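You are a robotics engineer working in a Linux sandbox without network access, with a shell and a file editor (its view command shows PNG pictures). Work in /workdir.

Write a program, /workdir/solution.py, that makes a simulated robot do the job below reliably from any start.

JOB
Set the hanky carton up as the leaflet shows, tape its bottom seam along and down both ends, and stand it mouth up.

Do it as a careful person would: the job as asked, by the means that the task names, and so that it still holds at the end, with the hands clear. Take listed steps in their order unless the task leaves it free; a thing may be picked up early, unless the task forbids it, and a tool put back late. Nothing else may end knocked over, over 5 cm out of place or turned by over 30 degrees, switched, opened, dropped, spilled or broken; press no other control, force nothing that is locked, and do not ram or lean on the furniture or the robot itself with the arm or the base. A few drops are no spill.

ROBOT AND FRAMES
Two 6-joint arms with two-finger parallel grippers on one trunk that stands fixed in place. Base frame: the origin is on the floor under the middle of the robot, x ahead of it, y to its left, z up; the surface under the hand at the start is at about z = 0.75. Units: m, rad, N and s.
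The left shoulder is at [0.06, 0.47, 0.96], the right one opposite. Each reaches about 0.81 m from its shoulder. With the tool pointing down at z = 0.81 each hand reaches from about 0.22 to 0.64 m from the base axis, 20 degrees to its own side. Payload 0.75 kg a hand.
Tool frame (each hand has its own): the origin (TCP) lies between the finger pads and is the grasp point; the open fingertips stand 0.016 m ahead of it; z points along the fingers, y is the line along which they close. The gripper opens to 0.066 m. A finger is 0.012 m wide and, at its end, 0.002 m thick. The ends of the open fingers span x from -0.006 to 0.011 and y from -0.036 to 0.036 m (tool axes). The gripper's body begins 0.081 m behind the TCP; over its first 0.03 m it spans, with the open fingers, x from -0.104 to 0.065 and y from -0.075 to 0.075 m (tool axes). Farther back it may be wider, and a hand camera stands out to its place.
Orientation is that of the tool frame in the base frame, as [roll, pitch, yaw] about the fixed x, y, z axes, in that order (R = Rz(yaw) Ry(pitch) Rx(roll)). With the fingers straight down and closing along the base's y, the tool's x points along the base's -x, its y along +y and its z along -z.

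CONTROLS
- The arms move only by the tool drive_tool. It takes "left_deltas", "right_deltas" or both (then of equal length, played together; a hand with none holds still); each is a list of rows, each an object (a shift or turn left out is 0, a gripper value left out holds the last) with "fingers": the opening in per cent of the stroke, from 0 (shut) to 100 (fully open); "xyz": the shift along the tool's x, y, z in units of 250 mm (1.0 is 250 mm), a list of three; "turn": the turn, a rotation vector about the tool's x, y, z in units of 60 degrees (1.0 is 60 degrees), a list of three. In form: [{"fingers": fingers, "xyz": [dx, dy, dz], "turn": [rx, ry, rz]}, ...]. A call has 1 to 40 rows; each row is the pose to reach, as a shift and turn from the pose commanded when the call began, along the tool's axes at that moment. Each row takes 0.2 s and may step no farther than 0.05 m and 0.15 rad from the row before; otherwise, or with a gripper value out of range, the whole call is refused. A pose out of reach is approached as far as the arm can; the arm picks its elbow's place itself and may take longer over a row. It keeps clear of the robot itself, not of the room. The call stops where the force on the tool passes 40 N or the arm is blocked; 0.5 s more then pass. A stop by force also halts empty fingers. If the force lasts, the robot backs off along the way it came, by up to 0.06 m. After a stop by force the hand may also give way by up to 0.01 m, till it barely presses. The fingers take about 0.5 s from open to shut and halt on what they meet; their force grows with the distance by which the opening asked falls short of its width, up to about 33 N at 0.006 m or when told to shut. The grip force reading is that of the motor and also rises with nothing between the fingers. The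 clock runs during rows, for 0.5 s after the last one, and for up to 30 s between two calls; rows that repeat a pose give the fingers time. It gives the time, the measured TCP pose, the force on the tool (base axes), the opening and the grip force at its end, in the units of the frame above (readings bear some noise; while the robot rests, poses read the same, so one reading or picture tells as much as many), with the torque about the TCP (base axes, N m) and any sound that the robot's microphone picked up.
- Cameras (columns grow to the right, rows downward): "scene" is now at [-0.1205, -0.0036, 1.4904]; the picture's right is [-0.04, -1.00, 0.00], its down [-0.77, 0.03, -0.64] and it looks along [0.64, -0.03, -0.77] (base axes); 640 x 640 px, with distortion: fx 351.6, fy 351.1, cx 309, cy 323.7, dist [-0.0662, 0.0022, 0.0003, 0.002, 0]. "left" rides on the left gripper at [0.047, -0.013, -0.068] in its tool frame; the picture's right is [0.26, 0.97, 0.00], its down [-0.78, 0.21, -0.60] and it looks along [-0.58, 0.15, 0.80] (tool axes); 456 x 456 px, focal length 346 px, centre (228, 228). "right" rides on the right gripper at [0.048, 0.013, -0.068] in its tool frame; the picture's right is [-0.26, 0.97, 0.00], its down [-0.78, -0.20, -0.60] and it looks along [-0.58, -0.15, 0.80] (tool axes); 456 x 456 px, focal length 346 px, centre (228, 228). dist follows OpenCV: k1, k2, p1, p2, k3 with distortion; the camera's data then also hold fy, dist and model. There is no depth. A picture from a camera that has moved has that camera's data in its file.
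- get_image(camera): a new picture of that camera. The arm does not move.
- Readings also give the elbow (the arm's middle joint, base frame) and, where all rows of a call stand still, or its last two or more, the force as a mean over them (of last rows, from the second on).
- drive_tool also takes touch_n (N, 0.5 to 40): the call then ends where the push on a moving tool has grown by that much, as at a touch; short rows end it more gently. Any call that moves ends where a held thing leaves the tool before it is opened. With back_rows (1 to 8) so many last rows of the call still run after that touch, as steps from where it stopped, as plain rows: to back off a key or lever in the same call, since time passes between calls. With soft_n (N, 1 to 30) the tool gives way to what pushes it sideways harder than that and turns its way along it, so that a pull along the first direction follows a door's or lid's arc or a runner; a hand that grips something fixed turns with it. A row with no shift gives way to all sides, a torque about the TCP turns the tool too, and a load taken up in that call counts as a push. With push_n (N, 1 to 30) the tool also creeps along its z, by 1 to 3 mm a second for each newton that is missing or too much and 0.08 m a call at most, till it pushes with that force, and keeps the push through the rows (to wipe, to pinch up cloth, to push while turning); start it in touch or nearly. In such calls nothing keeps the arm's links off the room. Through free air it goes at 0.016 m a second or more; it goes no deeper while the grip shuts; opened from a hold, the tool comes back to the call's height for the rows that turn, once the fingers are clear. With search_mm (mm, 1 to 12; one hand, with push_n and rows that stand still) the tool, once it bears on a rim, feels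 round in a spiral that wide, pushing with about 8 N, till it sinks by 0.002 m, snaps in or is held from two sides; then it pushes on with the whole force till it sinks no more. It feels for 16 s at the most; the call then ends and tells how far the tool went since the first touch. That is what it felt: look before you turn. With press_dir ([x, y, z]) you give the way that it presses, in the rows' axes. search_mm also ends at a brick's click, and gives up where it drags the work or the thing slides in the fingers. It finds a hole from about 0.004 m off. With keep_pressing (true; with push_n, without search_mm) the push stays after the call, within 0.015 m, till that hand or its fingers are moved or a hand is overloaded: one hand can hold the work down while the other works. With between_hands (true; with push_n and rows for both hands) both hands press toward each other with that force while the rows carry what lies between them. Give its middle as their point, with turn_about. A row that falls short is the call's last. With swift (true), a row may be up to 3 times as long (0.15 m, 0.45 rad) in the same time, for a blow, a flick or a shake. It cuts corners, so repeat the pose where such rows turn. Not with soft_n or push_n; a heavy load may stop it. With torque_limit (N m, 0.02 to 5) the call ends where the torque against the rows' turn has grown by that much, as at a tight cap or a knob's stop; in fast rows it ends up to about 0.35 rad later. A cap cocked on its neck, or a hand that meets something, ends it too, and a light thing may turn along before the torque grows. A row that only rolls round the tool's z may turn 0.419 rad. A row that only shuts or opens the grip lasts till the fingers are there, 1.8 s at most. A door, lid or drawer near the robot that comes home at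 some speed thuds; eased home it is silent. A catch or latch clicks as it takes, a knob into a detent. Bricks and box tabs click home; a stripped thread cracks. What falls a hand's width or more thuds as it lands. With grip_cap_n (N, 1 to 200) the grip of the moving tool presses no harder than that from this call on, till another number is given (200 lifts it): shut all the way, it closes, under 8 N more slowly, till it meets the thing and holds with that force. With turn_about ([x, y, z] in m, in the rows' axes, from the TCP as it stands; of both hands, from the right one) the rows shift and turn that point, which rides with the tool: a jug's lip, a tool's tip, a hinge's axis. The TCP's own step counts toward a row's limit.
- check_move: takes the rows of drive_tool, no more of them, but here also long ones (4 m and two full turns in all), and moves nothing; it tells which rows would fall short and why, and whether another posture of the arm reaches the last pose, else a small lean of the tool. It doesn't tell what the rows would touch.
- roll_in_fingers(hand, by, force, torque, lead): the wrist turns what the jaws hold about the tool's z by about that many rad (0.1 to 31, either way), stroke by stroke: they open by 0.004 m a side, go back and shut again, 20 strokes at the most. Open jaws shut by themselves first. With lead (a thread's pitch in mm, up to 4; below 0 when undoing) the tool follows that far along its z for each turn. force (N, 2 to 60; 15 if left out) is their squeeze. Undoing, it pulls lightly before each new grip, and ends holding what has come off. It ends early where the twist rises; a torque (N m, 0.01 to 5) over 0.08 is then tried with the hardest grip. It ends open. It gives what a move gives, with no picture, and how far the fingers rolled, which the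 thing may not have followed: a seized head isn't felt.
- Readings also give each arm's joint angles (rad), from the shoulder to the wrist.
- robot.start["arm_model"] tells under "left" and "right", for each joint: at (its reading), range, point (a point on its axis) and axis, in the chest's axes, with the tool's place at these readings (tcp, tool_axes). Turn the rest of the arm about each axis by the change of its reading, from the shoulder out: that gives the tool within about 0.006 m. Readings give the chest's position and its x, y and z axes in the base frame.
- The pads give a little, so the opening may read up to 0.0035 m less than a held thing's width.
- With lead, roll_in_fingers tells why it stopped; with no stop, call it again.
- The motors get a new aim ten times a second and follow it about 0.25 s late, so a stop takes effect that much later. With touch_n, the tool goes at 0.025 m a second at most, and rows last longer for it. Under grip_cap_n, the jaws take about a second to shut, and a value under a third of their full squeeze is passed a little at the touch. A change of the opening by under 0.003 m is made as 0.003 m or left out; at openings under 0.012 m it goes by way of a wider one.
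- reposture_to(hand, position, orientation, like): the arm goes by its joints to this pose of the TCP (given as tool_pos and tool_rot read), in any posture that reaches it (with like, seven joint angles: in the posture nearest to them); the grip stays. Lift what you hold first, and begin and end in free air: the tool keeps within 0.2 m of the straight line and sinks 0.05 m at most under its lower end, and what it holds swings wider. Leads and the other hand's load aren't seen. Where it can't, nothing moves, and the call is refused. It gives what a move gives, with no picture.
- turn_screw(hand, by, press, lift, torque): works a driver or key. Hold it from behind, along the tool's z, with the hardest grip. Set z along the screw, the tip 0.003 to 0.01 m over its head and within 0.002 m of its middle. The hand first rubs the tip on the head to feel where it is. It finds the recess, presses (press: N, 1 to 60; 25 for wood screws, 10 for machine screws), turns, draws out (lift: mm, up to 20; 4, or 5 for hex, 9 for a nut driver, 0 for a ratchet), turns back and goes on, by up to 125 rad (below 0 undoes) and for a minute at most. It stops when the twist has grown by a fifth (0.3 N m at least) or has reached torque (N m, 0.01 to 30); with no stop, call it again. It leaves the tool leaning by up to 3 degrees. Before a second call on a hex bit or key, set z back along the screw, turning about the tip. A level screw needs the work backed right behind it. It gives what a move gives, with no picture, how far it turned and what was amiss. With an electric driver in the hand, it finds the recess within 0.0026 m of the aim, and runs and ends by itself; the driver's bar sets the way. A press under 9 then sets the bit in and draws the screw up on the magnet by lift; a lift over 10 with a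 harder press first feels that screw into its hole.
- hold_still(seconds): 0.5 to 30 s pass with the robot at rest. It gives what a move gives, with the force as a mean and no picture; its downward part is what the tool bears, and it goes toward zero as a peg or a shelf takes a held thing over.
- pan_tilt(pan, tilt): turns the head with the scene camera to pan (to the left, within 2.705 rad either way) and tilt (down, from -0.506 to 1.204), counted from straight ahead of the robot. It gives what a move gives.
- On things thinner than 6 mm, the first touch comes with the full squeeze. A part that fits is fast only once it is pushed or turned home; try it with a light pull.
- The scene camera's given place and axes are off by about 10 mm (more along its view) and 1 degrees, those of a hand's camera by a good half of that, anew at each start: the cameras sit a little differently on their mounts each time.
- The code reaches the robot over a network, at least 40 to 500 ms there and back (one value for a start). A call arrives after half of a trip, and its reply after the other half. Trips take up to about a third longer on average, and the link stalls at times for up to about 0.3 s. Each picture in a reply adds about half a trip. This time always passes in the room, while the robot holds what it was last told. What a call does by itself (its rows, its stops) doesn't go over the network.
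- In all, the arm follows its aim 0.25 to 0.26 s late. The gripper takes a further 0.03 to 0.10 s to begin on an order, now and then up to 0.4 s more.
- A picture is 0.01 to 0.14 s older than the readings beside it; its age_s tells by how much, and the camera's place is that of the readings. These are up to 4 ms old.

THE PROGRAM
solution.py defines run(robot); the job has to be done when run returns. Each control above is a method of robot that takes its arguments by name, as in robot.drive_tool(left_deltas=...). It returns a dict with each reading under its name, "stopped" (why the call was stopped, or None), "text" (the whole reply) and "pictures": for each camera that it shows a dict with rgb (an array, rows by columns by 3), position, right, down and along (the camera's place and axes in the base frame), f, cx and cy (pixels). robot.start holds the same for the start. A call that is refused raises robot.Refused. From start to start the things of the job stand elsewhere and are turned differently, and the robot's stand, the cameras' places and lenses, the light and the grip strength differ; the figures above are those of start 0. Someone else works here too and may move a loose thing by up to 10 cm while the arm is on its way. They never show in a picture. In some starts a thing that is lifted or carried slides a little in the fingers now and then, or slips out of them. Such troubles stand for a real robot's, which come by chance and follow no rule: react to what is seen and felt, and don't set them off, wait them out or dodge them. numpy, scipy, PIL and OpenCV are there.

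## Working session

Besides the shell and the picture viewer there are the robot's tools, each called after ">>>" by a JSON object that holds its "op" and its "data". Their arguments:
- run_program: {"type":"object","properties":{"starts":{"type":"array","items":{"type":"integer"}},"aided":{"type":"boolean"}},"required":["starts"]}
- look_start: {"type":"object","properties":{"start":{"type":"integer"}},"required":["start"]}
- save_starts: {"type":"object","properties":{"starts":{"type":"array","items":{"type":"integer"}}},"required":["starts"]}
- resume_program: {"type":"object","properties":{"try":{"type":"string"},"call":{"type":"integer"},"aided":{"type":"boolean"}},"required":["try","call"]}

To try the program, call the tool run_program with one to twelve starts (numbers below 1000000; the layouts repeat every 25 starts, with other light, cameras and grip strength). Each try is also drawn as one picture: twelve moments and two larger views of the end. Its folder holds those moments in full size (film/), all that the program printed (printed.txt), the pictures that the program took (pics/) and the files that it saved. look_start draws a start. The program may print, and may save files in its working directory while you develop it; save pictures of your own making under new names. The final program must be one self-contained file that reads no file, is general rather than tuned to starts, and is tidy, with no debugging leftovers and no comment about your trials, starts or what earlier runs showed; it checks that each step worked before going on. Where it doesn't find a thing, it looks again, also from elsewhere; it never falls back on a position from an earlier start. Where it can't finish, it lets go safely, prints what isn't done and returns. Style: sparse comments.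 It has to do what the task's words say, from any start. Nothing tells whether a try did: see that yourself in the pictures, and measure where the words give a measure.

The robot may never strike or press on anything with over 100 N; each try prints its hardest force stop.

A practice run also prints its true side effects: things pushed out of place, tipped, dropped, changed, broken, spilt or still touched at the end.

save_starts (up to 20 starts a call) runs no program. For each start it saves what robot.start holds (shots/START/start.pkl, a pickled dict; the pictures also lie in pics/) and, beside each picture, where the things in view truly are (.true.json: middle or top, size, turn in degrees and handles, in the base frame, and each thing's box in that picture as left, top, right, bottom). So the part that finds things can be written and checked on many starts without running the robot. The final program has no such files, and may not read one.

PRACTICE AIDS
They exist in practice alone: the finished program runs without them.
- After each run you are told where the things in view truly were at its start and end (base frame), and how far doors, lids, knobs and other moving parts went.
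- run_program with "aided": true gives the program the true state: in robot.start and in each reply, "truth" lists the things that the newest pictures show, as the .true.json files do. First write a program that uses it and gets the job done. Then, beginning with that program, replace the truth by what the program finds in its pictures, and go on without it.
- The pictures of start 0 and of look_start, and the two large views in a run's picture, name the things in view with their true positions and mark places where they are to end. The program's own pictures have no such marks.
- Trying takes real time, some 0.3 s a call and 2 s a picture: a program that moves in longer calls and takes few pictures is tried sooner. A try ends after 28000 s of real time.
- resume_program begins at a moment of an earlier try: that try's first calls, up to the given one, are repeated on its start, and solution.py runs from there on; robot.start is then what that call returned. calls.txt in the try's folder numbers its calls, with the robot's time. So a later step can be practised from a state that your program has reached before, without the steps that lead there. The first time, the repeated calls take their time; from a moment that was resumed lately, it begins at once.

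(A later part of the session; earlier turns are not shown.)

```bash
cd /workdir && cat f/60_tape.py f/70_flip.py f/80_job.py
```

```text
# ---------------------------------------------------------------- taping

ROLLER, ROLLER_R = np.array([0.1055, -0.06, 0]), 0.012
HANDLE = np.array([-0.078, -0.026, -0.006])
END = LONG / 2 + 0.003 + ROLLER_R


def in_gun(tilt):
    return frame([np.sin(rad(tilt)), 0, -np.cos(rad(tilt))], X)


HELD = (-HANDLE @ in_gun(30), in_gun(30).T)


def gun_axes(lean, travel):
    """The gun upright on its roller, its handle leaning ahead by so many degrees."""
    return frame(np.cross(Z, travel), -travel * np.sin(rad(lean)) - Z * np.cos(rad(lean)))


def skew(origin, G):
    """The lying gun's angle to the arm; at zero the wrist would come to the end of its roll."""
    return wrap(azimuth(G[:, 0]) - azimuth(origin + G @ HANDLE - SHOULDER['right']))


def handle_pose(origin, G, tilt):
    angle = skew(origin, G)
    return origin + G @ HANDLE, rot(Z * np.copysign(max(rad(9) - abs(angle), 0), angle)) @ G @ in_gun(tilt)


def gun_gap(origin, G, centre, u):
    """The room between the lying gun and the flat carton."""
    points = (origin - centre + np.array([[0, 0, 0], [-0.19, -0.026, 0], ROLLER]) @ G.T) @ np.c_[u, np.cross(Z, u)]
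    return min(norm(np.maximum(np.abs(points) - [(LONG + SHORT) / 2, HIGH / 2 + FLAP], 0), axis=1) - [0.053, 0.015, 0.015])


def over_gun(rig, origin, G, tilt):
    p, R = handle_pose(origin, G, tilt)
    high = (p + 0.14 * Z, R)
    rig.swing({'right': rig.posture('right', high, 1)}, via={'right': [np.r_[high[0][:2], max(1.0, rig.aim['right'][0][2])]]})


def take_gun(rig, origin, G):
    p, R = handle_pose(origin, G, 27)
    rig.move({'right': (p + 0.04 * Z, R)}, OPEN, step=0.025)
    rig.move({'right': (p, R)}, step=0.02, passes=1)
    if not 0.017 < rig.grip('right', 0) < 0.028:
        raise Trouble("the tape gun's handle was missed")
    rig.load['right'] = (3.0, HELD[0], HELD[0] + HELD[1] @ ROLLER)


def lay_gun(rig, origin, G):
    p, R = handle_pose(origin, G, 30)
    rig.move({'right': (p + 0.03 * Z, R)}, step=0.02, passes=1)
    rig.move({'right': (p + 0.002 * Z, R)}, step=0.008)
    rig.load['right'] = EMPTY
    rig.grip('right', OPEN)
    rig.move({'right': (p + 0.14 * Z, R)}, step=0.02)


def hold_lid(rig, place, u):
    R = frame(u * np.cos(rad(42)) - Z * np.sin(rad(42)), -Z)
    tip = np.r_[(place - 0.08 * u)[:2], LID]
    rig.move({'left': tool(tip + 0.07 * Z, R)}, OPEN, passes=1)
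    rig.move({'left': tool(tip + 0.005 * Z, R)}, step=0.012)
    rig.move({'left': tool(tip + 0.005 * Z, R)}, push={'left': -6 * Z})


def hold_side(rig, place, u):
    """Moves the left hand from the seam to beside it, out of the gun's way."""
    v = np.cross(Z, u)
    R = frame(rot(Z * rad(28)) @ -v - Z * np.tan(rad(38)), -Z)
    tip = np.r_[(place - 0.015 * u + 0.03 * v)[:2], LID]
    rig.swing({'left': tool(tip + 0.035 * Z, R)}, 0, {'left': [tip + 0.06 * Z + 0.08 * v - 0.06 * u]})
    rig.move({'left': tool(tip + 0.008 * Z, R)}, step=0.015)
    rig.move({'left': tool(tip + 0.002 * Z, R)}, push={'left': -6 * Z})


def on_seam(place, u, held, along, up, lean):
    """The tool pose that puts the roller's axle so far along the seam from its middle, and so far above the lid."""
    R = gun_axes(lean, -u) @ held[1].T
    return np.r_[place[:2], LID + up] - along * u - R @ (held[0] + held[1] @ ROLLER), R


def raise_gun(rig, place, u):
    rig.move({'right': rig.by('right', 0.14 * Z)}, step=0.02)
    pose = on_seam(place, u, HELD, -END - 0.03, 0.03, -35)
    rig.swing({'right': pose}, via={'right': [pose[0] + 0.04 * u - 0.03 * np.cross(Z, u)]})


def tape(rig, place, u, held):
    """Up the right end, along the seam and down the left end, where tilting the gun cuts the tape."""
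    def roll(along, up, lean, force=0 * Z, brace=None, step=0.006, passes=0):
        ways, push = {'right': on_seam(place, u, held, along, up, lean)}, {'right': force}
        if brace is not None:
            ways['left'], push['left'] = rig.aim['left'], -6 * Z - brace * force
        rig.heard.clear()
        rig.move(ways, step=step, passes=passes, push=push)
        return 'rip' in rig.heard

    def run_on(stops, normal, force, **options):
        for stop in stops:
            pulled = roll(*stop, -force * normal, **options)
            if 'snap' in rig.heard:
                raise Trouble('the tape parted')
            force = min(force + 1.5 * (not pulled), 10)

    roll(-END - 0.02, -0.04, -35, step=0.02, passes=1)
    roll(-END, -0.04, -35, -2 * u, 0.6)
    force = next((f for f in (6, 7.5, 9, 11) if roll(-END, -0.04, -35, -f * u, 0.6)), None)
    if force is None:
        raise Trouble('the tape does not stick')
    run_on([(-END, -0.018, -35), (-END, 0, -35)], u, force, brace=0.6)
    roll(0.004 - END, 0.01, -35, -3 * u, 0.3)
    roll(0.015 - END, 0.017, -35, -1.5 * u, 0)
    roll(0.023 - END, 0.014, -35)
    run_on([(a, ROLLER_R, lean) for a, lean in ((-0.096, -35), (-0.075, -27), (-0.052, -20), (-0.028, -13), (-0.004, -6), (0.02, 0))], Z, 6)
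    rig.move({'left': [rig.by('left', 0.02 * Z - 0.01 * u), rig.by('left', 0.05 * Z - 0.09 * u + 0.13 * np.cross(Z, u))]}, step=0.025)
    run_on([(a, ROLLER_R, lean) for a, lean in ((0.038, 11), (0.056, 22), (0.074, 33), (0.092, 44))], Z, 6)
    hold_side(rig, place, u)
    roll(0.103, ROLLER_R, 48, -5 * Z)
    roll(END - 0.002, 0.011, 50, -Z)
    roll(END + 0.007, 0, 52)
    roll(END + 0.006, -0.013, 54)
    run_on([(END, -0.013, 54)], -u, 7, step=0.002)
    run_on([(END, -0.033, 55), (END, -0.054, 55)], -u, 7.5)
    for lean in (48, 42, 36):
        roll(END, -0.054, lean, 6 * u, step=0.003)
        if 'snap' in rig.heard:
            break
    roll(END + 0.03, -0.05, lean)
    roll(END + 0.05, 0.01, lean)
    rig.move({'left': rig.by('left', 0.04 * Z + 0.03 * Y)})
    rig.park('left')
    rig.move({'right': [rig.by('right', 0.03 * Z - 0.04 * Y), rig.by('right', 0.06 * Z - 0.2 * Y)]}, step=0.012)


# ---------------------------------------------------------------- turning it over

CORNER_HEIGHT = FLAP + 0.042


def at_corners(middle, axis, height, spin=0, gap=0):
    """The open fingers of both hands astride two opposite upright edges."""
    tilt, poses = rad(27) * np.cos(spin), {}
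    for h in HANDS:
        R = rot(axis * spin) @ frame(-SIDE[h] * axis * np.cos(tilt) - Z * np.sin(tilt), -Z)
        poses[h] = tool(middle + height * Z + SIDE[h] * (0.1035 + gap) * axis, R)
    return poses


def diagonal(u):
    return rot(-Z * rad(26)) @ u


def beside_corners(rig, place, u):
    poses = at_corners(place, diagonal(u), CORNER_HEIGHT, 0, 0.06)
    rig.swing({h: rig.posture(h, poses[h], -1) for h in HANDS}, OPEN, {h: [poses[h][0] + 0.14 * Z] for h in HANDS})


def turn_over(rig, place, u, goal):
    """Takes the carton between both hands and rolls it about its diagonal."""
    def bring(middle, axis, height, spin=0, force=6, **options):
        rig.move(at_corners(middle, axis, height, spin), push={h: -SIDE[h] * force * axis for h in HANDS}, **options)

    old, new = (place, diagonal(u)), (goal, heading(rad(-84)))
    rig.move(at_corners(*old, CORNER_HEIGHT, 0, 0.012), step=0.015, passes=1)
    for force in (3, 6):
        bring(*old, CORNER_HEIGHT, 0, force, step=0.004)
    bring(*old, CORNER_HEIGHT + 0.02, step=0.005)
    for stand, height in zip(stands(old, new, 2), (0.15, 0.17)):
        bring(*stand, height, step=0.012)
    for spin in rad([30, 60, 90, 120, 150, 180]):
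        bring(*new, 0.17, spin)
    low = LID - TABLE - CORNER_HEIGHT
    bring(*new, low + 0.015, np.pi, step=0.015)
    bring(*new, low - 0.004, np.pi, step=0.004)
    bring(*new, low - 0.004, np.pi, 0)
    for up, gap, step in ((0.012, 0.025, 0.01), (0.06, 0.05, 0.02), (0.17, 0.08, 0.04)):
        rig.move(at_corners(*new, low + up, np.pi, gap), step=step)


# ---------------------------------------------------------------- the job

def steady(find, approach, size=0.012):
    """Approaches a thing and looks again, until it is still where it was seen."""
    seen = find()
    for _ in range(4):
        approach(*seen)
        old, seen = seen, find(seen)
        if norm(seen[0] - old[0]) < size and np.abs(seen[1] - old[1]).max() < 0.1:
            return seen
    raise Trouble('things keep moving')


class Job:
    def __init__(self, rig):
        self.rig, self.eyes = rig, Eyes(rig)
        self.edge = self.eyes.table_edge()
        self.home = self.eyes.gun()

    def spot(self, depth, least, y):
        return np.array([max(least, self.edge + depth), y, TABLE])

    def grasp_gun(self):
        seen = steady(self.eyes.gun, lambda origin, G: over_gun(self.rig, origin, G, 27))
        take_gun(self.rig, *seen)
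        return seen

    def shift_gun(self, origin, G):
        if skew(*self.grasp_gun()) * skew(origin, G) < 0:
            self.rig.move({'right': self.rig.by('right', 0.12 * Z)}, step=0.02)
            over_gun(self.rig, origin, G, 30)
        else:
            self.rig.move({'right': self.rig.by('right', 0.03 * Z)}, step=0.015)
        lay_gun(self.rig, origin, G)
        self.rig.park('right')

    def clear_gun(self):
        """Lays the gun aside if it is in the hands' way."""
        (origin, G), flat = self.eyes.gun(), self.eyes.flat()
        if origin[1] < -0.325 and gun_gap(origin, G, *flat) > 0.068:
            return
        for y in np.arange(-0.4, -0.52, -0.015):
            aside = np.array([min(origin[0], 0.52), y, origin[2]])
            turned = rot(Z * (azimuth(aside - SHOULDER['right']) + np.copysign(rad(20), skew(origin, G))))
            if gun_gap(aside, turned, *flat) > 0.08:
                break
        self.shift_gun(aside, turned)

    def return_gun(self):
        origin, G = self.eyes.gun()
        if norm(origin - self.home[0]) > 0.02 or abs(rvec(G @ self.home[1].T)[2]) > 0.2:
            self.shift_gun(*self.home)

    def open_flat(self):
        """Turns the flat carton until both folds are in reach, then opens it."""
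        rig, turning = self.rig, self.spot(0.14, 0.36, 0)

        def approach(centre, u):
            plan = ((centre, u), None, LONG + SHORT) if can_open(centre, u) else plan_turn(centre, u, turning)
            if plan:
                poses = at_edges(*plan[0], plan[2] + 0.04, (0.07, 0.07))
                rig.swing(poses, OPEN, {h: [poses[h][0] + 0.05 * Z - 0.04 * SIDE[h] * Y] for h in HANDS})

        for _ in range(6):
            centre, u = steady(self.eyes.flat, approach)
            if can_open(centre, u):
                open_tube(rig, (centre, u), (self.spot(0.16, 0.42, 0.01), -Y))
                return rig.park(*HANDS)
            plan = plan_turn(centre, u, turning)
            if plan:
                turn_flat(rig, *plan)
            else:
                rake_flat(rig, centre, u, turning)
            rig.park(*HANDS)
        raise Trouble('the flat carton could not be turned crosswise')

    def stand_and_fold(self):
        rig, eyes = self.rig, self.eyes
        centre, u = steady(eyes.tube, lambda centre, u: before_flap(rig, centre, u))
        stand_up(rig, centre, u, self.spot(0.11, 0.40, 0), heading(rad(-92)))
        place, u = eyes.box()
        fold_short(rig, 'left', place, u)
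        let_go(rig, 'right', u)
        place, u = eyes.box()
        hold_back(rig, 'left', place, u)
        fold_short(rig, 'right', place, u)
        let_go(rig, 'left', u)
        crease_shorts(rig, *eyes.box())
        place, u = eyes.box()
        rig.move({'right': rig.by('right', 0.12 * u + 0.03 * Z)})
        hold_back(rig, 'left', place, u)
        goal = self.spot(0.14, 0.41, -0.085)
        along = heading(azimuth(goal - SHOULDER['right']) - rad(87))
        carry(rig, 'left', (place, u), (goal, along))
        let_go(rig, 'left', along)
        fold_long(rig, *eyes.box())

    def tape_seam(self):
        rig, eyes = self.rig, self.eyes
        rig.park('right')
        hold_lid(rig, *eyes.box())
        rest = self.grasp_gun()
        place, u = eyes.box()
        raise_gun(rig, place, u)
        tape(rig, place, u, eyes.held_gun())
        over_gun(rig, *rest, 30)
        lay_gun(rig, *rest)
        rig.park('right')

    def flip(self):
        place, u = steady(self.eyes.box, lambda place, u: beside_corners(self.rig, place, u))
        turn_over(self.rig, place, u, self.spot(0.13, 0.42, 0.03))
        self.rig.park(*HANDS)
```

```bash
cd /workdir && cat f/dev.py m/a.py m/b.py build.py lib.py S L
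```

```text
import pickle, builtins, sys
DRY = '/tmp/dry' in __import__('os').getcwd()
np.set_printoptions(precision=3, suppress=True, linewidth=200)
_log = open('log.txt', 'w'); TRUTH = {}; SNAP = {}; VIEWS = []; RIG = [None]; QUIET = [False]; NOTE = {}
def log(*a): builtins.print(*a, file=_log, flush=True)
def mm(v): return '[' + ' '.join(f'{x*1000:.0f}' for x in v) + ']'
class Spy:
    def __init__(s, robot, n): s.r = robot; s.n = n; s.start = robot.start; s.Refused = robot.Refused; s.note(robot.start)
    def note(s, r):
        for t in r.get('truth', None) or []: TRUTH[t['name']] = t
    def __getattr__(s, name):
        def call(**k):
            g = RIG[0]
            if g: NOTE['_q'] = {h: g.told_joints(h) for h in HANDS}; SNAP[s.n] = pickle.dumps((g.error, g.sent, g.aim, g.trim, NOTE, TRUTH, g.push, g.drag, g.load))
            s.n += 1; r = getattr(s.r, name)(**k); s.note(r)
            extra = [l for l in r['text'].split('\n') if not l.startswith(('time_s', 'left_', 'right_', 'chest', 'head')) and 'joints allow' not in l and 'stops so far' not in l]
            if name != 'get_image' and ([e for e in extra if e != 'heard: rip'] or r['stopped']): log('  !!', s.n, name, ' | '.join(e[:60 if 'touch_n' in k else 260] for e in extra))
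            return r
        return call
def angles():
    d = {n.replace('hanky carton ', '').replace('bottom', 'B').replace('top', 'T').replace(' flap', '').replace(' ', ''): t['now'] for n, t in TRUTH.items() if 'hanky' in n and 'now' in t}
    t = TRUTH.get('hanky carton')
    if not t: return ''
    return f"W={d.get('leftwall',0):.0f} " + ' '.join(f'{k[0]+k[-1]}={d[k]:.0f}' for k in sorted(d, key=lambda k: k[-1] + k[0]) if abs(d[k]) > 2 and 'wall' not in k) + f" {mm(t['centre'])} {t['yaw']:.0f}/{t['tilt']}"
def state(g, hands, tag):
    if not QUIET[0]: log(g.robot.n, f"{g.reply['time_s']:.0f}s", tag, *[f"{h[0]}{mm(g.pose(h)[0])} e{mm(g.pose(h)[0]-g.aim[h][0])} F{mm(g.force(h)/1000)}" + (f' w{g.width(h)*1000:.0f}' if tag != 'm' else '') for h in hands], angles())
def _wrap(name, hands, tag):
    f = getattr(Rig, name)
    def w(g, *a, **k):
        r = f(g, *a, **k); state(g, hands(a), tag); return r
    setattr(Rig, name, w)
_wrap('move', lambda a: a[0], 'm'); _wrap('swing', lambda a: a[0], 'sw'); _wrap('grip', lambda a: a[:1], 'g'); _wrap('wait', lambda a: [], 'wait')
REC = []
_send = Rig.send
def send(g, rows, grip, options):
    r = _send(g, rows, grip, options); REC.append((g.robot.n, {k: v for k, v in g.reply.items() if k not in ('pictures', 'truth', 'text')}, dict(g.sent), list(rows))); return r
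Rig.send = send
_look = Rig.look
def look(g, cam):
    v = _look(g, cam); VIEWS.append((g.robot.n, dict(v.__dict__), dict(TRUTH), {h: (g.pose(h), g.width(h)) for h in HANDS})); return v
Rig.look = look
_init = Rig.__init__
def init(g, robot):
    _init(g, Spy(robot, RESUME[0] if RESUME else 0)); RIG[0] = g
    if RESUME:
        g.error, g.sent, g.aim, tr, n, t, *pu = pickle.loads(RESUME[1]); g.trim = tr if pu else g.trim; g.push = pu[0] if pu else g.push; g.drag = pu[1] if len(pu) > 1 else g.drag; g.load = pu[2] if len(pu) > 2 else g.load; NOTE.update(n); TRUTH.update({**t, **TRUTH})
Rig.__init__ = init
def true_box():
    t = TRUTH['hanky carton']; u = heading(rad(t['yaw']))
    return (np.array(t['centre']) + TRUTH['hanky carton back wall']['centre']) / 2, u, np.cross(Z, u)
def true_gun():
    t = TRUTH['blue tape gun']; G = rot(Z * rad(t['yaw']))
    return np.array(t['centre']) + G @ [0.035, 0.0095, 0], G
def standing():
    t = TRUTH['hanky carton back wall']; u = heading(rad(TRUTH['hanky carton']['yaw'])); c = np.array(t['centre']) - 0.0715 * np.cross(Z, u); c[2] = TABLE; return c, u
def gunlog(g):
    p,R=g.pose('right'); G=R@in_gun(30).T; O=p-G@HANDLE; t=TRUTH['blue tape gun']
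    log('   gun: centre off',mm((np.array(t['centre'])-(O+G@[-0.035,-0.0095,0]))@G),'handle off',mm((np.array(t['handles'][0])-(O+G@[-0.1287,-0.0258,0]))@G),t['tilt'],[n for n in TRUTH if 'tape' in n or 'strip' in n][2:])
def true_carton():
    t = TRUTH['hanky carton back wall']; v = -unit(t['axis']); u = unit(np.subtract(t['pivot'], t['centre'])); u = unit(u - v * (u @ v)); n = np.cross(u, v)
    W = rad(180 - t['now']); return np.array(t['centre']) - 0.0715 * (np.cos(W) * u + np.sin(W) * n), u, v, np.degrees(W)
class TrueEyes:
    def __init__(s, rig): s.rig = rig
    def table_edge(s): return max(0.21, TRUTH['marker pen']['centre'][0] - 0.345) if 'marker pen' in TRUTH else 0.26
    def see(s, tag):
        s.rig.look('scene'); c, u, v, W = true_carton(); NOTE.setdefault('tags', {})[s.rig.robot.n] = tag
        if tag != 'gun': log(s.rig.robot.n, f"{s.rig.reply['time_s']:.0f}s see", tag, mm(c), f'{np.degrees(azimuth(u)):.0f} v{v.round(2)}', angles().split('[')[0])
        return c, u, v, W
    def gun(s, guess=None):
        s.see('gun'); O, G = true_gun(); log(s.rig.robot.n, 'see gun', mm(O), TRUTH['blue tape gun']['yaw'], TRUTH['blue tape gun']['tilt']); return O, G
    def held_gun(s):
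        if DRY: return HELD
        O,G=true_held(s.rig); NOTE['tags'][s.rig.robot.n]='held'; s.rig.look('right'); p,R=s.rig.pose('right'); return (O-p)@R,R.T@G
    def flat(s, guess=None):
        c, u, v, W = s.see('flat'); return np.r_[c[:2], TABLE], unit(np.r_[u[:2], 0])
    def tube(s, guess=None):
        c, u, v, W = s.see('tube')
        if DRY: return np.array([0.43, 0.01, 0.823]), -Y
        if W < 65 or abs(v[2]) > 0.2 or abs(u[2]) > 0.2: raise Trouble('no tube')
        return c, unit(np.r_[u[:2], 0])
    def box(s, guess=None):
        c, u, v, W = s.see('box')
        if DRY: return NOTE['dry']
        if v[2] > -0.9: raise Trouble('no box')
        return np.r_[c[:2], TABLE], unit(np.r_[u[:2], 0])
if 'Eyes' not in globals(): Eyes = TrueEyes
def _staged(name):
    f = globals()[name]
    def w(*a, **k):
        log('--', name); 
        if name == 'stand_up': NOTE['dry'] = a[3:5]
        if name == 'carry': NOTE['dry'] = a[3]
        return f(*a, **k)
    globals()[name] = w
for _n in 'open_tube turn_flat stand_up crease_shorts fold_short hold_back carry fold_long hold_lid take_gun lay_gun tape hold_side turn_over'.split(): _staged(_n)
if DRY:
    _pose = Rig.pose; Rig.pose = lambda g, h: g.aim[h] if h in g.aim and g.push[h].any() else _pose(g, h)
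def run(robot):
    try: main(robot)
    except (SystemError, Trouble) as e: log('ENDED', repr(e))
    finally:
        g = RIG[0]; NOTE['_q'] = {h: g.told_joints(h) for h in HANDS}; SNAP[g.robot.n] = pickle.dumps((g.error, g.sent, g.aim, g.trim, NOTE, TRUTH, g.push, g.drag, g.load))
        pickle.dump(SNAP, open('snap.pkl', 'wb')); pickle.dump(VIEWS, open('views.pkl', 'wb')); pickle.dump(REC, open('rec.pkl', 'wb'))

def tails(g,place,u):
    v=np.cross(Z,u)
    for h in HANDS:
        W=np.r_[(place+SIDE[h]*0.105*u)[:2],0.89]; s=SIDE[h]
        pose=camera_at(h,W+s*(0.17*u-0.05*v)+0.06*Z,W)
        g.swing({h:pose},OPEN,{h:[pose[0]+0.1*Z]}); g.look(h); g.park(h)
from scipy.optimize import least_squares
def true_held(g):
    g.look('scene'); t=TRUTH['blue tape gun']; p,R=g.pose('right'); G0=R@in_gun(30).T; O0=p-G0@HANDLE
    def f(x):
        G=G0@rot(x[3:]); O=O0+G0@x[:3]
        return np.r_[(O+G@[-0.035,-0.0095,0]-t['centre'])/0.0005,(O+G@[-0.1287,-0.0258,0]-t['handles'][0])/0.0005,(np.degrees(np.arccos(G[2,2]))-t['tilt'])/0.4,np.degrees(wrap(azimuth(G[:,0])-rad(t['yaw'])))*norm(G[:2,0])**2/0.5,x[3:]/0.1]
    x=least_squares(f,np.zeros(6)+1e-3).x; O,G=O0+G0@x[:3],G0@rot(x[3:])
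    log('   held: shift',mm(x[:3]+np.cross(x[3:],HANDLE)),'rot',np.degrees(x[3:]).round(1))
    return O,G
def rollerlog(g,place,u):
    O,G=true_held(g); c,u=standing(); B=np.c_[-u,np.cross(Z,u),Z]
    log('   roller',mm((O+G@ROLLER-np.r_[c[:2],LID])@B),'axis',np.degrees(G[:,2]@B)[[0,2]].round(1),'lean',round(np.degrees(np.arctan2(G[:,0]@u,-G[2,0]))),g.heard)
def main(robot):
    g=Rig(robot); QUIET[0]=True; g.calibrate(); QUIET[0]=False
    j=Job(g); log('edge',j.edge); NOTE['home']=j.home
    j.clear_gun(); j.open_flat(); j.stand_and_fold(); j.tape_seam(); tails(g,*j.eyes.box()); j.flip(); j.return_gun(); j.eyes.see('end')
def main(robot):
    g=Rig(robot); j=Job(g); j.home=NOTE['home']
    j.stand_and_fold(); j.tape_seam(); j.eyes.box(); j.flip(); j.return_gun(); j.eyes.see('end')
import sys,glob,pickle,py_compile
# build.py main.py [try call]
src=''.join(open(f).read() for f in sorted(glob.glob('f/[0-8]*.py')))
res=None
if len(sys.argv)>2:
    res=(int(sys.argv[3]),pickle.load(open(glob.glob(f'runs/{sys.argv[2]}*')[0]+'/snap.pkl','rb'))[int(sys.argv[3])])
open('solution.py','w').write(src+f'\nRESUME={res!r}\n'+open('f/dev.py').read()+'\n'+open(sys.argv[1]).read()); py_compile.compile('solution.py',doraise=True)
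import glob,pickle,sys
exec(''.join(open(f).read() for f in sorted(glob.glob('/workdir/f/[0-8]*.py'))))
np.set_printoptions(precision=3,suppress=True,linewidth=200)
def views(run):
    d=sorted(glob.glob('runs/*'))[-1] if run=='last' else glob.glob(f'runs/{run}*')[0]
    out=[]
    for n,vd,T,H in pickle.load(open(d+'/views.pkl','rb')):
        v=View.__new__(View); v.__dict__.update(vd); v.n,v.T,v.H=n,T,H; out.append(v)
    return out
def crop(v,P,r,S=500,lines=(),gain=None):
    x,y=v.project(np.array(P)); k=S/(2*r)
    M=np.array([[k,0,S/2-k*x],[0,k,S/2-k*y]])
    im=cv2.warpAffine(v.rgb,M,(S,S),flags=cv2.INTER_CUBIC)
    g=gain or 235/np.percentile(v.rgb,99)
    im=(255*np.clip(im*g/255,0,1)**0.7).astype(np.uint8)
    for L in lines:
        uv=v.project(np.array(L))*k+M[:,2]
        cv2.polylines(im,[np.round(uv*16).astype(np.int32)],False,(255,0,0),1,cv2.LINE_AA,4)
    cv2.putText(im,str(v.n),(3,14),0,0.5,(255,255,0),1)
    return im
def save(ims,cols,f='v/a.png'):
    h=max(i.shape[0] for i in ims); w=max(i.shape[1] for i in ims)
    ims=[np.pad(i,((0,h-i.shape[0]),(0,w-i.shape[1]),(0,0))) for i in ims]
    while len(ims)%cols: ims.append(np.zeros_like(ims[0]))
    cv2.imwrite(f,np.vstack([np.hstack(ims[i:i+cols]) for i in range(0,len(ims),cols)])[...,::-1])
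import json
def shot(n):
    st=pickle.load(open(f'shots/{n}/start.pkl','rb')); tr=json.load(open(glob.glob(f'shots/{n}/pics/*scene*.true.json')[0]))
    v=View(st['pictures']['scene'],'scene'); v.n=n; v.T={t['name']:t for t in (tr if isinstance(tr,list) else tr['things'])}; return v
def top(v,z=0.75,x=(0.15,0.85),y=(-0.6,0.5),px=0.003):
    xs,ys=np.arange(x[1],x[0],-px),np.arange(y[1],y[0],-px); P=np.stack(np.broadcast_arrays(xs[:,None],ys[None],z),-1)
    im=cv2.remap(v.rgb,v.project(P).astype(np.float32),None,cv2.INTER_LINEAR)
    return (255*np.clip(im*(235/np.percentile(v.rgb,99))/255,0,1)**0.7).astype(np.uint8)
def upright(v,P,r,S):
    d=v.project(np.array(P)+0.01*Z)-v.project(np.array(P)); im=crop(v,P,r*1.45,int(S*1.45)); n=im.shape[0]
    M=cv2.getRotationMatrix2D((n/2,n/2),np.degrees(np.arctan2(d[0],-d[1])),1); M[:,2]-=(n-S)/2
    im=cv2.warpAffine(im,M,(S,S)); cv2.putText(im,str(v.n),(3,14),0,0.5,(255,255,0),1); return im
def truth(n):
    T={}
    for f in glob.glob(f'/workdir/shots/{n}/pics/*.true.json'):
        tr=json.load(open(f)); T.update({t['name']:t for t in (tr if isinstance(tr,list) else tr['things'])})
    return T
def flat_truth(T):
    if 'hanky carton' in T:
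        t=T['hanky carton']; u=heading(rad(t['yaw'])); return np.array(t['centre'])+0.07*u,t['yaw']
    t=T['hanky carton back wall']; u=np.cross(-unit(t['axis']),Z); return np.array(t['centre'])-0.07*u,np.degrees(azimuth(u))
#!/bin/bash
for d in /workdir/runs/$1*; do echo "== $d"; grep -v 'heard: rip[, rip]*$' $d/log.txt | grep -E 'see (box|tube|flat|end)|!!|ENDED|held|^say' | cut -c1-${2:-150} | awk '{k=$0; sub(/^[0-9]+ [0-9]+s /,"",k); if(k!=p)print; p=k}' | tail -${3:-100}; grep -A12 Traceback $d/printed.txt; done
#!/bin/bash
d=$(ls -d /workdir/runs/* | tail -${1:-1} | head -1); echo $d; cat $d/log.txt; grep -A12 Traceback $d/printed.txt
```

```bash
cd /workdir && ./S 059 170; ls runs/059_start0 runs/059_start0/film
```

```text
== /workdir/runs/059_start0
30 43s see flat [498 -15 759] -83 v[ 0.99  0.13 -0.  ] W=2  
75 124s see tube [423 0 823] -89 v[ 1.    0.01 -0.  ] W=86  
85 140s see box [400 -1 878] -93 v[-0.03 -0.   -1.  ] W=85 bB=-2 
96 156s see box [387 -0 875] -92 v[-0. -0. -1.] W=88 lB=9 
110 174s see box [379 23 875] -95 v[-0. -0. -1.] W=69 lB=6 
  !! 116 drive_tool stopped in row 2 (left hand): the force on the tool passed its limit at 40 N (the readings are from after the stop) (hand on the other arm); the comma
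ENDED Trouble('stopped in row 2 (left hand): the force on the tool passed its limit at 40 N (the readings are from after the stop) (hand on the other arm); the commanded 
== /workdir/runs/059_start1
30 38s see flat [419 -210 759] -69 v[ 0.93  0.36 -0.  ] W=2  
78 115s see tube [418 3 823] -90 v[ 1. -0. -0.] W=85  
  !! 79 drive_tool right hand out of reach, approached as far as the arm can: row 22 (row 22: the arm would meet the robot's body; short by 0.012 m and 0.087 rad)
ENDED Trouble('a pose is out of reach')
== /workdir/runs/059_start17
30 39s see flat [466 2 759] 78 v[-0.98  0.21 -0.  ] W=2  
52 75s see flat [451 -3 759] 44 v[-0.69  0.72 -0.  ] W=2  
77 109s see flat [448 -8 759] -56 v[ 0.83  0.56 -0.  ] W=2  
110 153s see tube [474 -8 823] -87 v[ 1.    0.05 -0.  ] W=86  
119 167s see box [424 0 881] -93 v[-0.02 -0.   -1.  ] W=86 bB=-2 
131 182s see box [433 -9 875] -95 v[-0. -0. -1.] W=86 lB=59 
146 200s see box [428 6 875] -91 v[-0. -0. -1.] W=87 lB=59 rB=55 
158 216s see box [426 2 875] -92 v[-0. -0. -1.] W=88 lB=90 rB=92 
167 230s see box [440 -86 875] -45 v[-0. -0. -1.] W=87 lB=90 rB=92 
181 250s see box [429 -95 875] -45 v[-0. -0. -1.] W=89 bB=45 fB=49 lB=90 rB=92 
192 264s see box [429 -95 875] -46 v[-0. -0. -1.] W=89 bB=90 fB=90 lB=91 rB=92 
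   held: shift [2 5 7] rot [-0.6  5.3  0.4]
  !! 224 drive_tool heard: snap, rip
ENDED Trouble('the tape parted')
== /workdir/runs/059_start2
30 46s see flat [411 -6 759] -168 v[ 0.2  -0.98 -0.  ] 
  !! 49 drive_tool left hand out of reach, approached as far as the arm can: row 1 (row 1: the arm would meet the robot's body; short by 0.007 m and 0.017 rad)
ENDED Trouble('a pose is out of reach')
== /workdir/runs/059_start3
30 49s see flat [436 -192 759] -63 v[ 0.89  0.45 -0.  ] W=2  
77 142s see tube [415 2 823] -89 v[ 1.    0.02 -0.  ] W=86  
87 161s see box [397 1 877] -92 v[-0.03 -0.   -1.  ] W=86  
99 180s see box [390 -8 875] -93 v[-0. -0. -1.] W=88 lB=5 
115 204s see box [379 16 875] -95 v[-0. -0. -1.] W=69 lB=3 
127 224s see box [369 29 875] -107 v[-0. -0. -1.] W=72 lB=-12 rB=-12 
136 241s see box [406 -80 875] -40 v[-0. -0. -1.] W=72 lB=-12 rB=-12 
ENDED Trouble('the long flaps jam on the short ones')
== /workdir/runs/059_start7
30 43s see flat [386 33 759] 7 v[-0.12  0.99 -0.  ] 
  !! 64 drive_tool right hand out of reach, approached as far as the arm can: row 1 (row 1: the arm would meet the robot's body; short by 0.011 m and 0.035 rad)
ENDED Trouble('a pose is out of reach')
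runs/059_start0:
calls.txt
film
film.png
log.txt
pics
printed.txt
rec.pkl
snap.pkl
solution.py
views.pkl

runs/059_start0/film:
00_0s.png
01_19s.png
02_43s.png
03_53s.png
04_60s.png
05_71s.png
06_90s.png
07_107s.png
08_124s.png
09_141s.png
10_165s.png
11_184s.png
```

```bash
cd /workdir && grep -n -A32 -- '-- stand_up' runs/059_start0/log.txt | cut -c1-190; echo; grep -n -A28 -- '-- stand_up' runs/059_start3/log.txt | cut -c1-190; echo; grep -n -A28 -- '-- stand_up' runs/059_start17/log.txt | cut -c1-190
```

```text
52:-- stand_up
53-79 132s m r[321 -28 895] e[1 3 1] F[0 1 1] W=86  [423 3 751] -90/0
54-80 134s g r[321 -28 895] e[1 3 1] F[1 0 2] w2 W=86  [423 3 751] -90/0
55-81 135s m r[323 -32 945] e[2 -1 1] F[0 3 -4] W=85  [418 1 799] -90/2
56-82 138s sw r[474 -33 1016] e[-0 -0 -2] F[-5 -3 -3] w2 W=85  [329 5 919] -93/92
57-83 139s m r[475 -32 993] e[1 0 -0] F[-0 0 -0] W=85 bB=-2 [330 6 894] -92/92
58-84 140s m r[474 -32 978] e[-0 1 0] F[1 0 0] W=85 bB=-2 [329 7 880] -93/92
59-85 140s see box [400 -1 878] -93 v[-0.03 -0.   -1.  ] W=85 bB=-2 
60--- fold_short
61-86 144s sw l[455 151 990] e[0 0 1] F[1 -0 1] w0 W=85 bB=-2 [330 7 880] -93/92
62-87 145s m l[452 126 992] e[-1 -1 0] F[-2 2 -0] W=85 bB=-2 [330 7 880] -93/92
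63-88 146s m l[455 109 992] e[5 5 -1] F[-3 4 0] r[476 -33 977] e[2 0 -1] F[3 -1 4] W=85 bB=-2 lB=7 [330 7 881] -93/92
64-89 148s m l[452 92 986] e[3 4 0] F[-3 6 0] r[476 -33 977] e[2 0 -1] F[2 -2 2] W=103 lB=18 [332 -36 881] -93/92
65-90 149s m l[456 85 976] e[10 10 3] F[-4 9 3] r[479 -38 977] e[5 -5 -1] F[2 -4 2] W=107 bB=-4 lB=23 bT=4 [337 -48 877] -93/91
66-91 150s m l[446 76 950] e[9 10 0] F[-6 12 4] r[487 -50 977] e[12 -18 -1] F[8 -3 1] W=110 bB=-6 lB=23 bT=4 [346 -67 876] -94/90
67-92 151s m l[427 70 937] e[3 -3 9] F[-2 4 8] r[474 -43 979] e[-0 -11 1] F[5 0 -1] W=124 bB=-3 lB=7 [352 -97 877] -92/90
68-93 153s m l[419 79 1034] e[-0 -0 -2] F[1 -1 -3] W=88 bB=-2 lB=9 [317 -2 885] -91/90
69-94 154s g r[461 -31 986] e[-13 2 8] F[4 2 0] w30 W=88 lB=9 [315 2 875] -91/90
70-95 156s m r[456 -151 1057] e[2 -1 1] F[4 2 1] W=88 lB=9 [315 2 875] -91/90
71-96 156s see box [387 -0 875] -92 v[-0. -0. -1.] W=88 lB=9 
72--- hold_back
73-97 158s m l[464 58 1026] e[-0 1 -2] F[-5 2 -2] W=88 lB=9 [315 2 875] -91/90
74-98 159s m l[464 37 978] e[1 -0 0] F[0 -1 1] W=88 lB=9 [315 2 875] -91/90
75-99 160s g l[464 37 976] e[1 -0 -2] F[-0 1 2] w2 W=87 bB=-2 lB=9 [316 7 878] -92/91
76--- fold_short
77-100 162s sw r[426 -156 991] e[-0 0 1] F[1 1 2] w0 W=87 bB=-2 lB=9 [316 7 878] -92/91
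78-101 163s m r[427 -133 993] e[-0 -1 0] F[-3 -2 -0] W=87 bB=-2 lB=9 [316 7 878] -92/91
79-102 164s m r[428 -111 993] e[2 -2 1] F[-4 -3 -1] l[464 37 976] e[1 -0 -2] F[-2 3 1] W=74 bB=-3 lB=9 rB=6 [322 39 878] -92/91
80-103 165s m r[428 -95 986] e[1 -2 0] F[-5 -6 2] l[465 39 976] e[2 2 -2] F[-2 5 -2] W=60 bB=-4 lB=9 rB=13 [338 70 876] -92/90
81-104 166s m r[426 -82 973] e[2 -3 0] F[-6 -8 1] l[473 46 976] e[9 9 -2] F[8 1 -1] W=57 bB=-5 fB=-2 lB=8 rB=14 [348 80 875] -90/90
82-105 168s m r[412 -67 950] e[-4 3 0] F[-5 -3 -0] l[462 44 977] e[-1 6 -1] F[7 -4 -1] W=37 bB=-2 fB=-3 lB=5 rB=3 [377 118 877] -93/90
83-106 169s m r[404 -77 928] e[0 -0 0] F[-3 -3 -0] l[459 41 978] e[-4 4 -0] F[2 0 -2] W=47 bB=-4 lB=5 [355 100 876] -93/89
84-107 171s m r[398 -82 1036] e[-1 -1 1] F[1 1 -1] W=69 bB=-2 lB=6 [319 53 883] -94/92

55:-- stand_up
56-81 151s m r[314 -30 892] e[1 -0 -3] F[-0 -2 -0] W=86  [415 6 752] -89/0
57-82 153s g r[314 -30 892] e[1 0 -2] F[-0 -2 1] w2 W=86  [415 6 751] -89/0
58-83 154s m r[314 -31 942] e[2 -1 -2] F[1 4 -3] W=86  [411 2 798] -89/2
59-84 159s sw r[475 -34 1014] e[0 -1 -4] F[-6 -4 -2] w2 W=86  [323 2 911] -91/91
60-85 160s m r[476 -33 990] e[2 -1 -3] F[1 -1 -0] W=86  [326 3 887] -92/91
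61-86 161s m r[477 -32 981] e[2 0 3] F[2 0 7] W=86  [325 5 879] -91/92
62-87 161s see box [397 1 877] -92 v[-0.03 -0.   -1.  ] W=86  
63--- fold_short
64-88 165s sw l[448 156 992] e[-0 2 3] F[1 0 2] w0 W=86  [325 5 879] -91/92
65-90 167s m l[447 132 993] e[0 2 1] F[-2 1 0] W=86  [325 5 879] -91/92
66-91 169s m l[447 111 992] e[3 4 -0] F[-3 2 0] r[477 -32 981] e[2 0 3] F[2 -2 7] W=86 lB=5 [325 5 879] -91/91
67-92 170s m l[448 97 988] e[4 5 2] F[-2 6 1] r[476 -32 981] e[1 1 3] F[-1 -4 7] W=100 bB=-2 lB=14 [326 -27 878] -91/91
68-93 172s m l[447 86 974] e[6 8 1] F[-5 9 2] r[478 -35 980] e[4 -2 2] F[5 -1 10] W=116 bB=-5 lB=17 bT=2 [338 -63 875] -93/90
69-94 173s m l[426 65 949] e[-6 -4 -0] F[-4 3 0] r[482 -41 980] e[7 -8 2] F[5 -1 11] W=127 lB=6 bT=2 [354 -91 878] -94/91
70-95 175s m l[419 76 929] e[0 -1 2] F[-4 4 0] r[473 -40 981] e[-2 -8 3] F[5 1 6] W=120 bB=-2 lB=4 [338 -77 875] -93/90
71-96 177s m l[415 84 1036] e[-0 3 0] F[0 -0 -2] W=88 lB=5 [321 -4 879] -92/91
72-97 179s g r[472 -39 981] e[-3 -6 3] F[-0 -1 0] w30 W=88 lB=5 [318 -4 875] -92/90
73-98 180s m r[468 -159 1049] e[1 -0 -1] F[5 2 1] W=88 lB=5 [318 -4 875] -92/90
74-99 180s see box [390 -8 875] -93 v[-0. -0. -1.] W=88 lB=5 
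75--- hold_back
76-100 182s m l[467 52 1027] e[-0 4 -1] F[-4 3 -2] W=88 lB=5 [318 -4 875] -92/90
77-102 185s m l[465 28 976] e[-1 -0 -2] F[-5 4 -1] W=88 lB=5 [318 -4 875] -92/90
78-103 186s g l[465 28 976] e[-1 -0 -2] F[-2 1 0] w2 W=86 bB=-2 lB=5 [311 1 879] -92/91
79--- fold_short
80-104 188s sw r[429 -164 988] e[1 0 -2] F[1 -0 2] w0 W=86 bB=-2 lB=5 [311 1 879] -92/92
81-106 191s m r[430 -138 991] e[1 2 -2] F[1 0 -0] W=86 bB=-2 lB=5 [311 1 879] -92/92
82-107 192s m r[431 -122 993] e[3 -4 1] F[-3 -4 0] l[468 27 980] e[1 -2 2] F[-5 5 -2] W=71 bB=-2 lB=5 rB=8 [322 35 883] -92/91
83-108 194s m r[429 -103 985] e[-0 -1 -1] F[-5 -5 1] l[471 29 978] e[4 1 0] F[3 1 0] W=54 bB=-5 lB=4 rB=12 [346 71 876] -91/89

87:-- stand_up
88-113 159s m r[374 -43 894] e[2 0 0] F[-1 -2 1] W=86  [473 -4 751] -87/0
89-114 160s g r[374 -41 893] e[2 2 -1] F[-1 -2 2] w2 W=86  [473 -4 752] -87/0
90-115 161s m r[375 -43 942] e[3 0 -2] F[1 3 -4] W=86  [469 -6 799] -88/2
91-116 165s sw r[496 -33 1015] e[2 0 -3] F[-7 -5 -3] w2 W=86  [354 5 923] -92/92
92-117 166s m r[496 -33 983] e[2 -1 -10] F[6 5 1] W=86 bB=-2 [353 5 891] -92/92
93-118 167s m r[495 -32 976] e[0 1 -2] F[8 5 -1] W=86 bB=-2 [353 7 883] -92/91
94-119 167s see box [424 0 881] -93 v[-0.02 -0.   -1.  ] W=86 bB=-2 
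95--- fold_short
96-120 170s sw l[475 153 991] e[-2 1 2] F[0 1 1] w0 W=86 bB=-2 [353 7 883] -92/91
97-122 172s m l[475 128 993] e[-1 -0 0] F[-3 2 0] W=86 bB=-2 [353 7 884] -92/91
98-123 173s m l[480 115 992] e[7 9 -0] F[-4 4 -1] r[494 -31 978] e[-0 1 -0] F[7 4 -1] W=86 bB=-2 lB=8 [353 8 884] -92/91
99-124 174s m l[479 97 988] e[7 7 2] F[-3 5 1] r[493 -32 978] e[-1 1 -0] F[-1 -4 -4] W=86 bB=-3 lB=27 [352 7 882] -92/90
100-125 175s m l[476 82 978] e[7 6 5] F[-2 5 3] r[494 -32 978] e[-1 1 0] F[4 1 -3] W=87 bB=-6 lB=50 [354 3 876] -91/87
101-126 176s m l[470 74 959] e[10 6 10] F[0 3 5] r[490 -28 978] e[-5 5 0] F[2 1 -4] W=87 bB=-4 fB=-2 lB=74 [346 -1 881] -90/90
102-127 177s m l[439 67 929] e[-9 -8 1] F[-4 0 3] r[497 -32 981] e[2 1 3] F[-6 -3 -4] W=87 bB=-4 lB=116 [356 2 883] -94/90
103-128 179s m l[442 82 1035] e[-1 1 -1] F[1 -1 -2] W=86 bB=-4 lB=59 [359 3 884] -94/90
104-129 180s g r[500 -32 984] e[5 0 6] F[-4 -3 -1] w30 W=86 lB=59 [362 -2 875] -94/90
105-130 182s m r[495 -152 1053] e[2 0 -1] F[6 2 1] W=86 lB=59 [362 -2 875] -94/90
106-131 182s see box [433 -9 875] -95 v[-0. -0. -1.] W=86 lB=59 
107--- hold_back
108-132 183s m l[513 46 1030] e[-0 2 2] F[-3 2 -1] W=86 lB=59 [362 -2 875] -94/90
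109-134 185s m l[509 26 984] e[-2 1 6] F[-5 4 -1] W=86 lB=60 [363 -5 875] -94/90
110-135 186s g l[511 25 989] e[-0 1 11] F[6 -3 7] w2 W=86 lB=59 [364 -2 877] -95/91
111--- fold_short
112-136 188s sw r[466 -166 991] e[0 1 2] F[1 -1 1] w0 W=86 lB=59 [364 -2 877] -95/91
113-137 189s m r[467 -143 992] e[-0 -1 -0] F[-4 -2 0] W=86 bB=-2 lB=59 [364 -2 877] -95/91
114-138 190s m r[472 -125 992] e[4 -5 -0] F[-2 -4 1] l[512 25 989] e[0 0 11] F[-4 6 4] W=86 bB=-2 lB=59 rB=10 [364 -2 877] -95/91
115-139 192s m r[473 -109 987] e[4 -5 1] F[-4 -6 2] l[513 24 989] e[2 -0 11] F[5 2 17] W=86 lB=59 rB=26 [365 -2 878] -95/91
```

```bash
cd /workdir && ls runs | tr '\n' ' '; for d in runs/0[0-4]*; do n=$(grep -cE 'lB=[0-9]+ rB=[0-9]+' $d/log.txt 2>/dev/null); [ "$n" != "0" ] && [ -n "$n" ] && echo $d $n; done; grep -l 'fold_shorts\|both' -r f_old1 src m 2>/dev/null
```

```text
003_start1 004_start1 005_start6 006_start6 007_start6 008_start6 009_start6 010_start6 011_start6 012_start6 013_start6 014_start6 015_start6 016_start6 017_start6 018_start11 018_start3 018_start6 019_start6 020_start6 021_start6 022_start6 023_start6 024_start6 025_start6 026_start6 027_start6 028_start6 029_start6 030_start6 031_start6 032_start6 033_start6 034_start6 035_start6 036_start6 037_start6 038_start6 039_start6 040_start6 041_start6 042_start6 043_start6 044_start6 045_start6 046_start6 047_start10 047_start6 048_start10 048_start6 049_start10 050_start10 051_start10 052_start10 053_start10 054_start10 055_start10 056_start10 057_start10 058_start10 059_start0 059_start1 059_start17 059_start2 059_start3 059_start7 runs/007_start6 2
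runs/015_start6 4
runs/023_start6 5
runs/027_start6 22
runs/028_start6 16
runs/029_start6 31
runs/030_start6 43
runs/032_start6 28
runs/033_start6 9
runs/034_start6 3
runs/035_start6 11
runs/036_start6 13
runs/037_start6 4
runs/038_start6 8
runs/039_start6 25
runs/040_start6 17
runs/041_start6 22
runs/042_start6 19
runs/043_start6 5
runs/044_start6 8
runs/046_start6 18
runs/048_start10 19
runs/048_start6 20
runs/049_start10 21
src/e4.py
src/e12.py
src/e11.py
src/e5.py
src/e6.py
```

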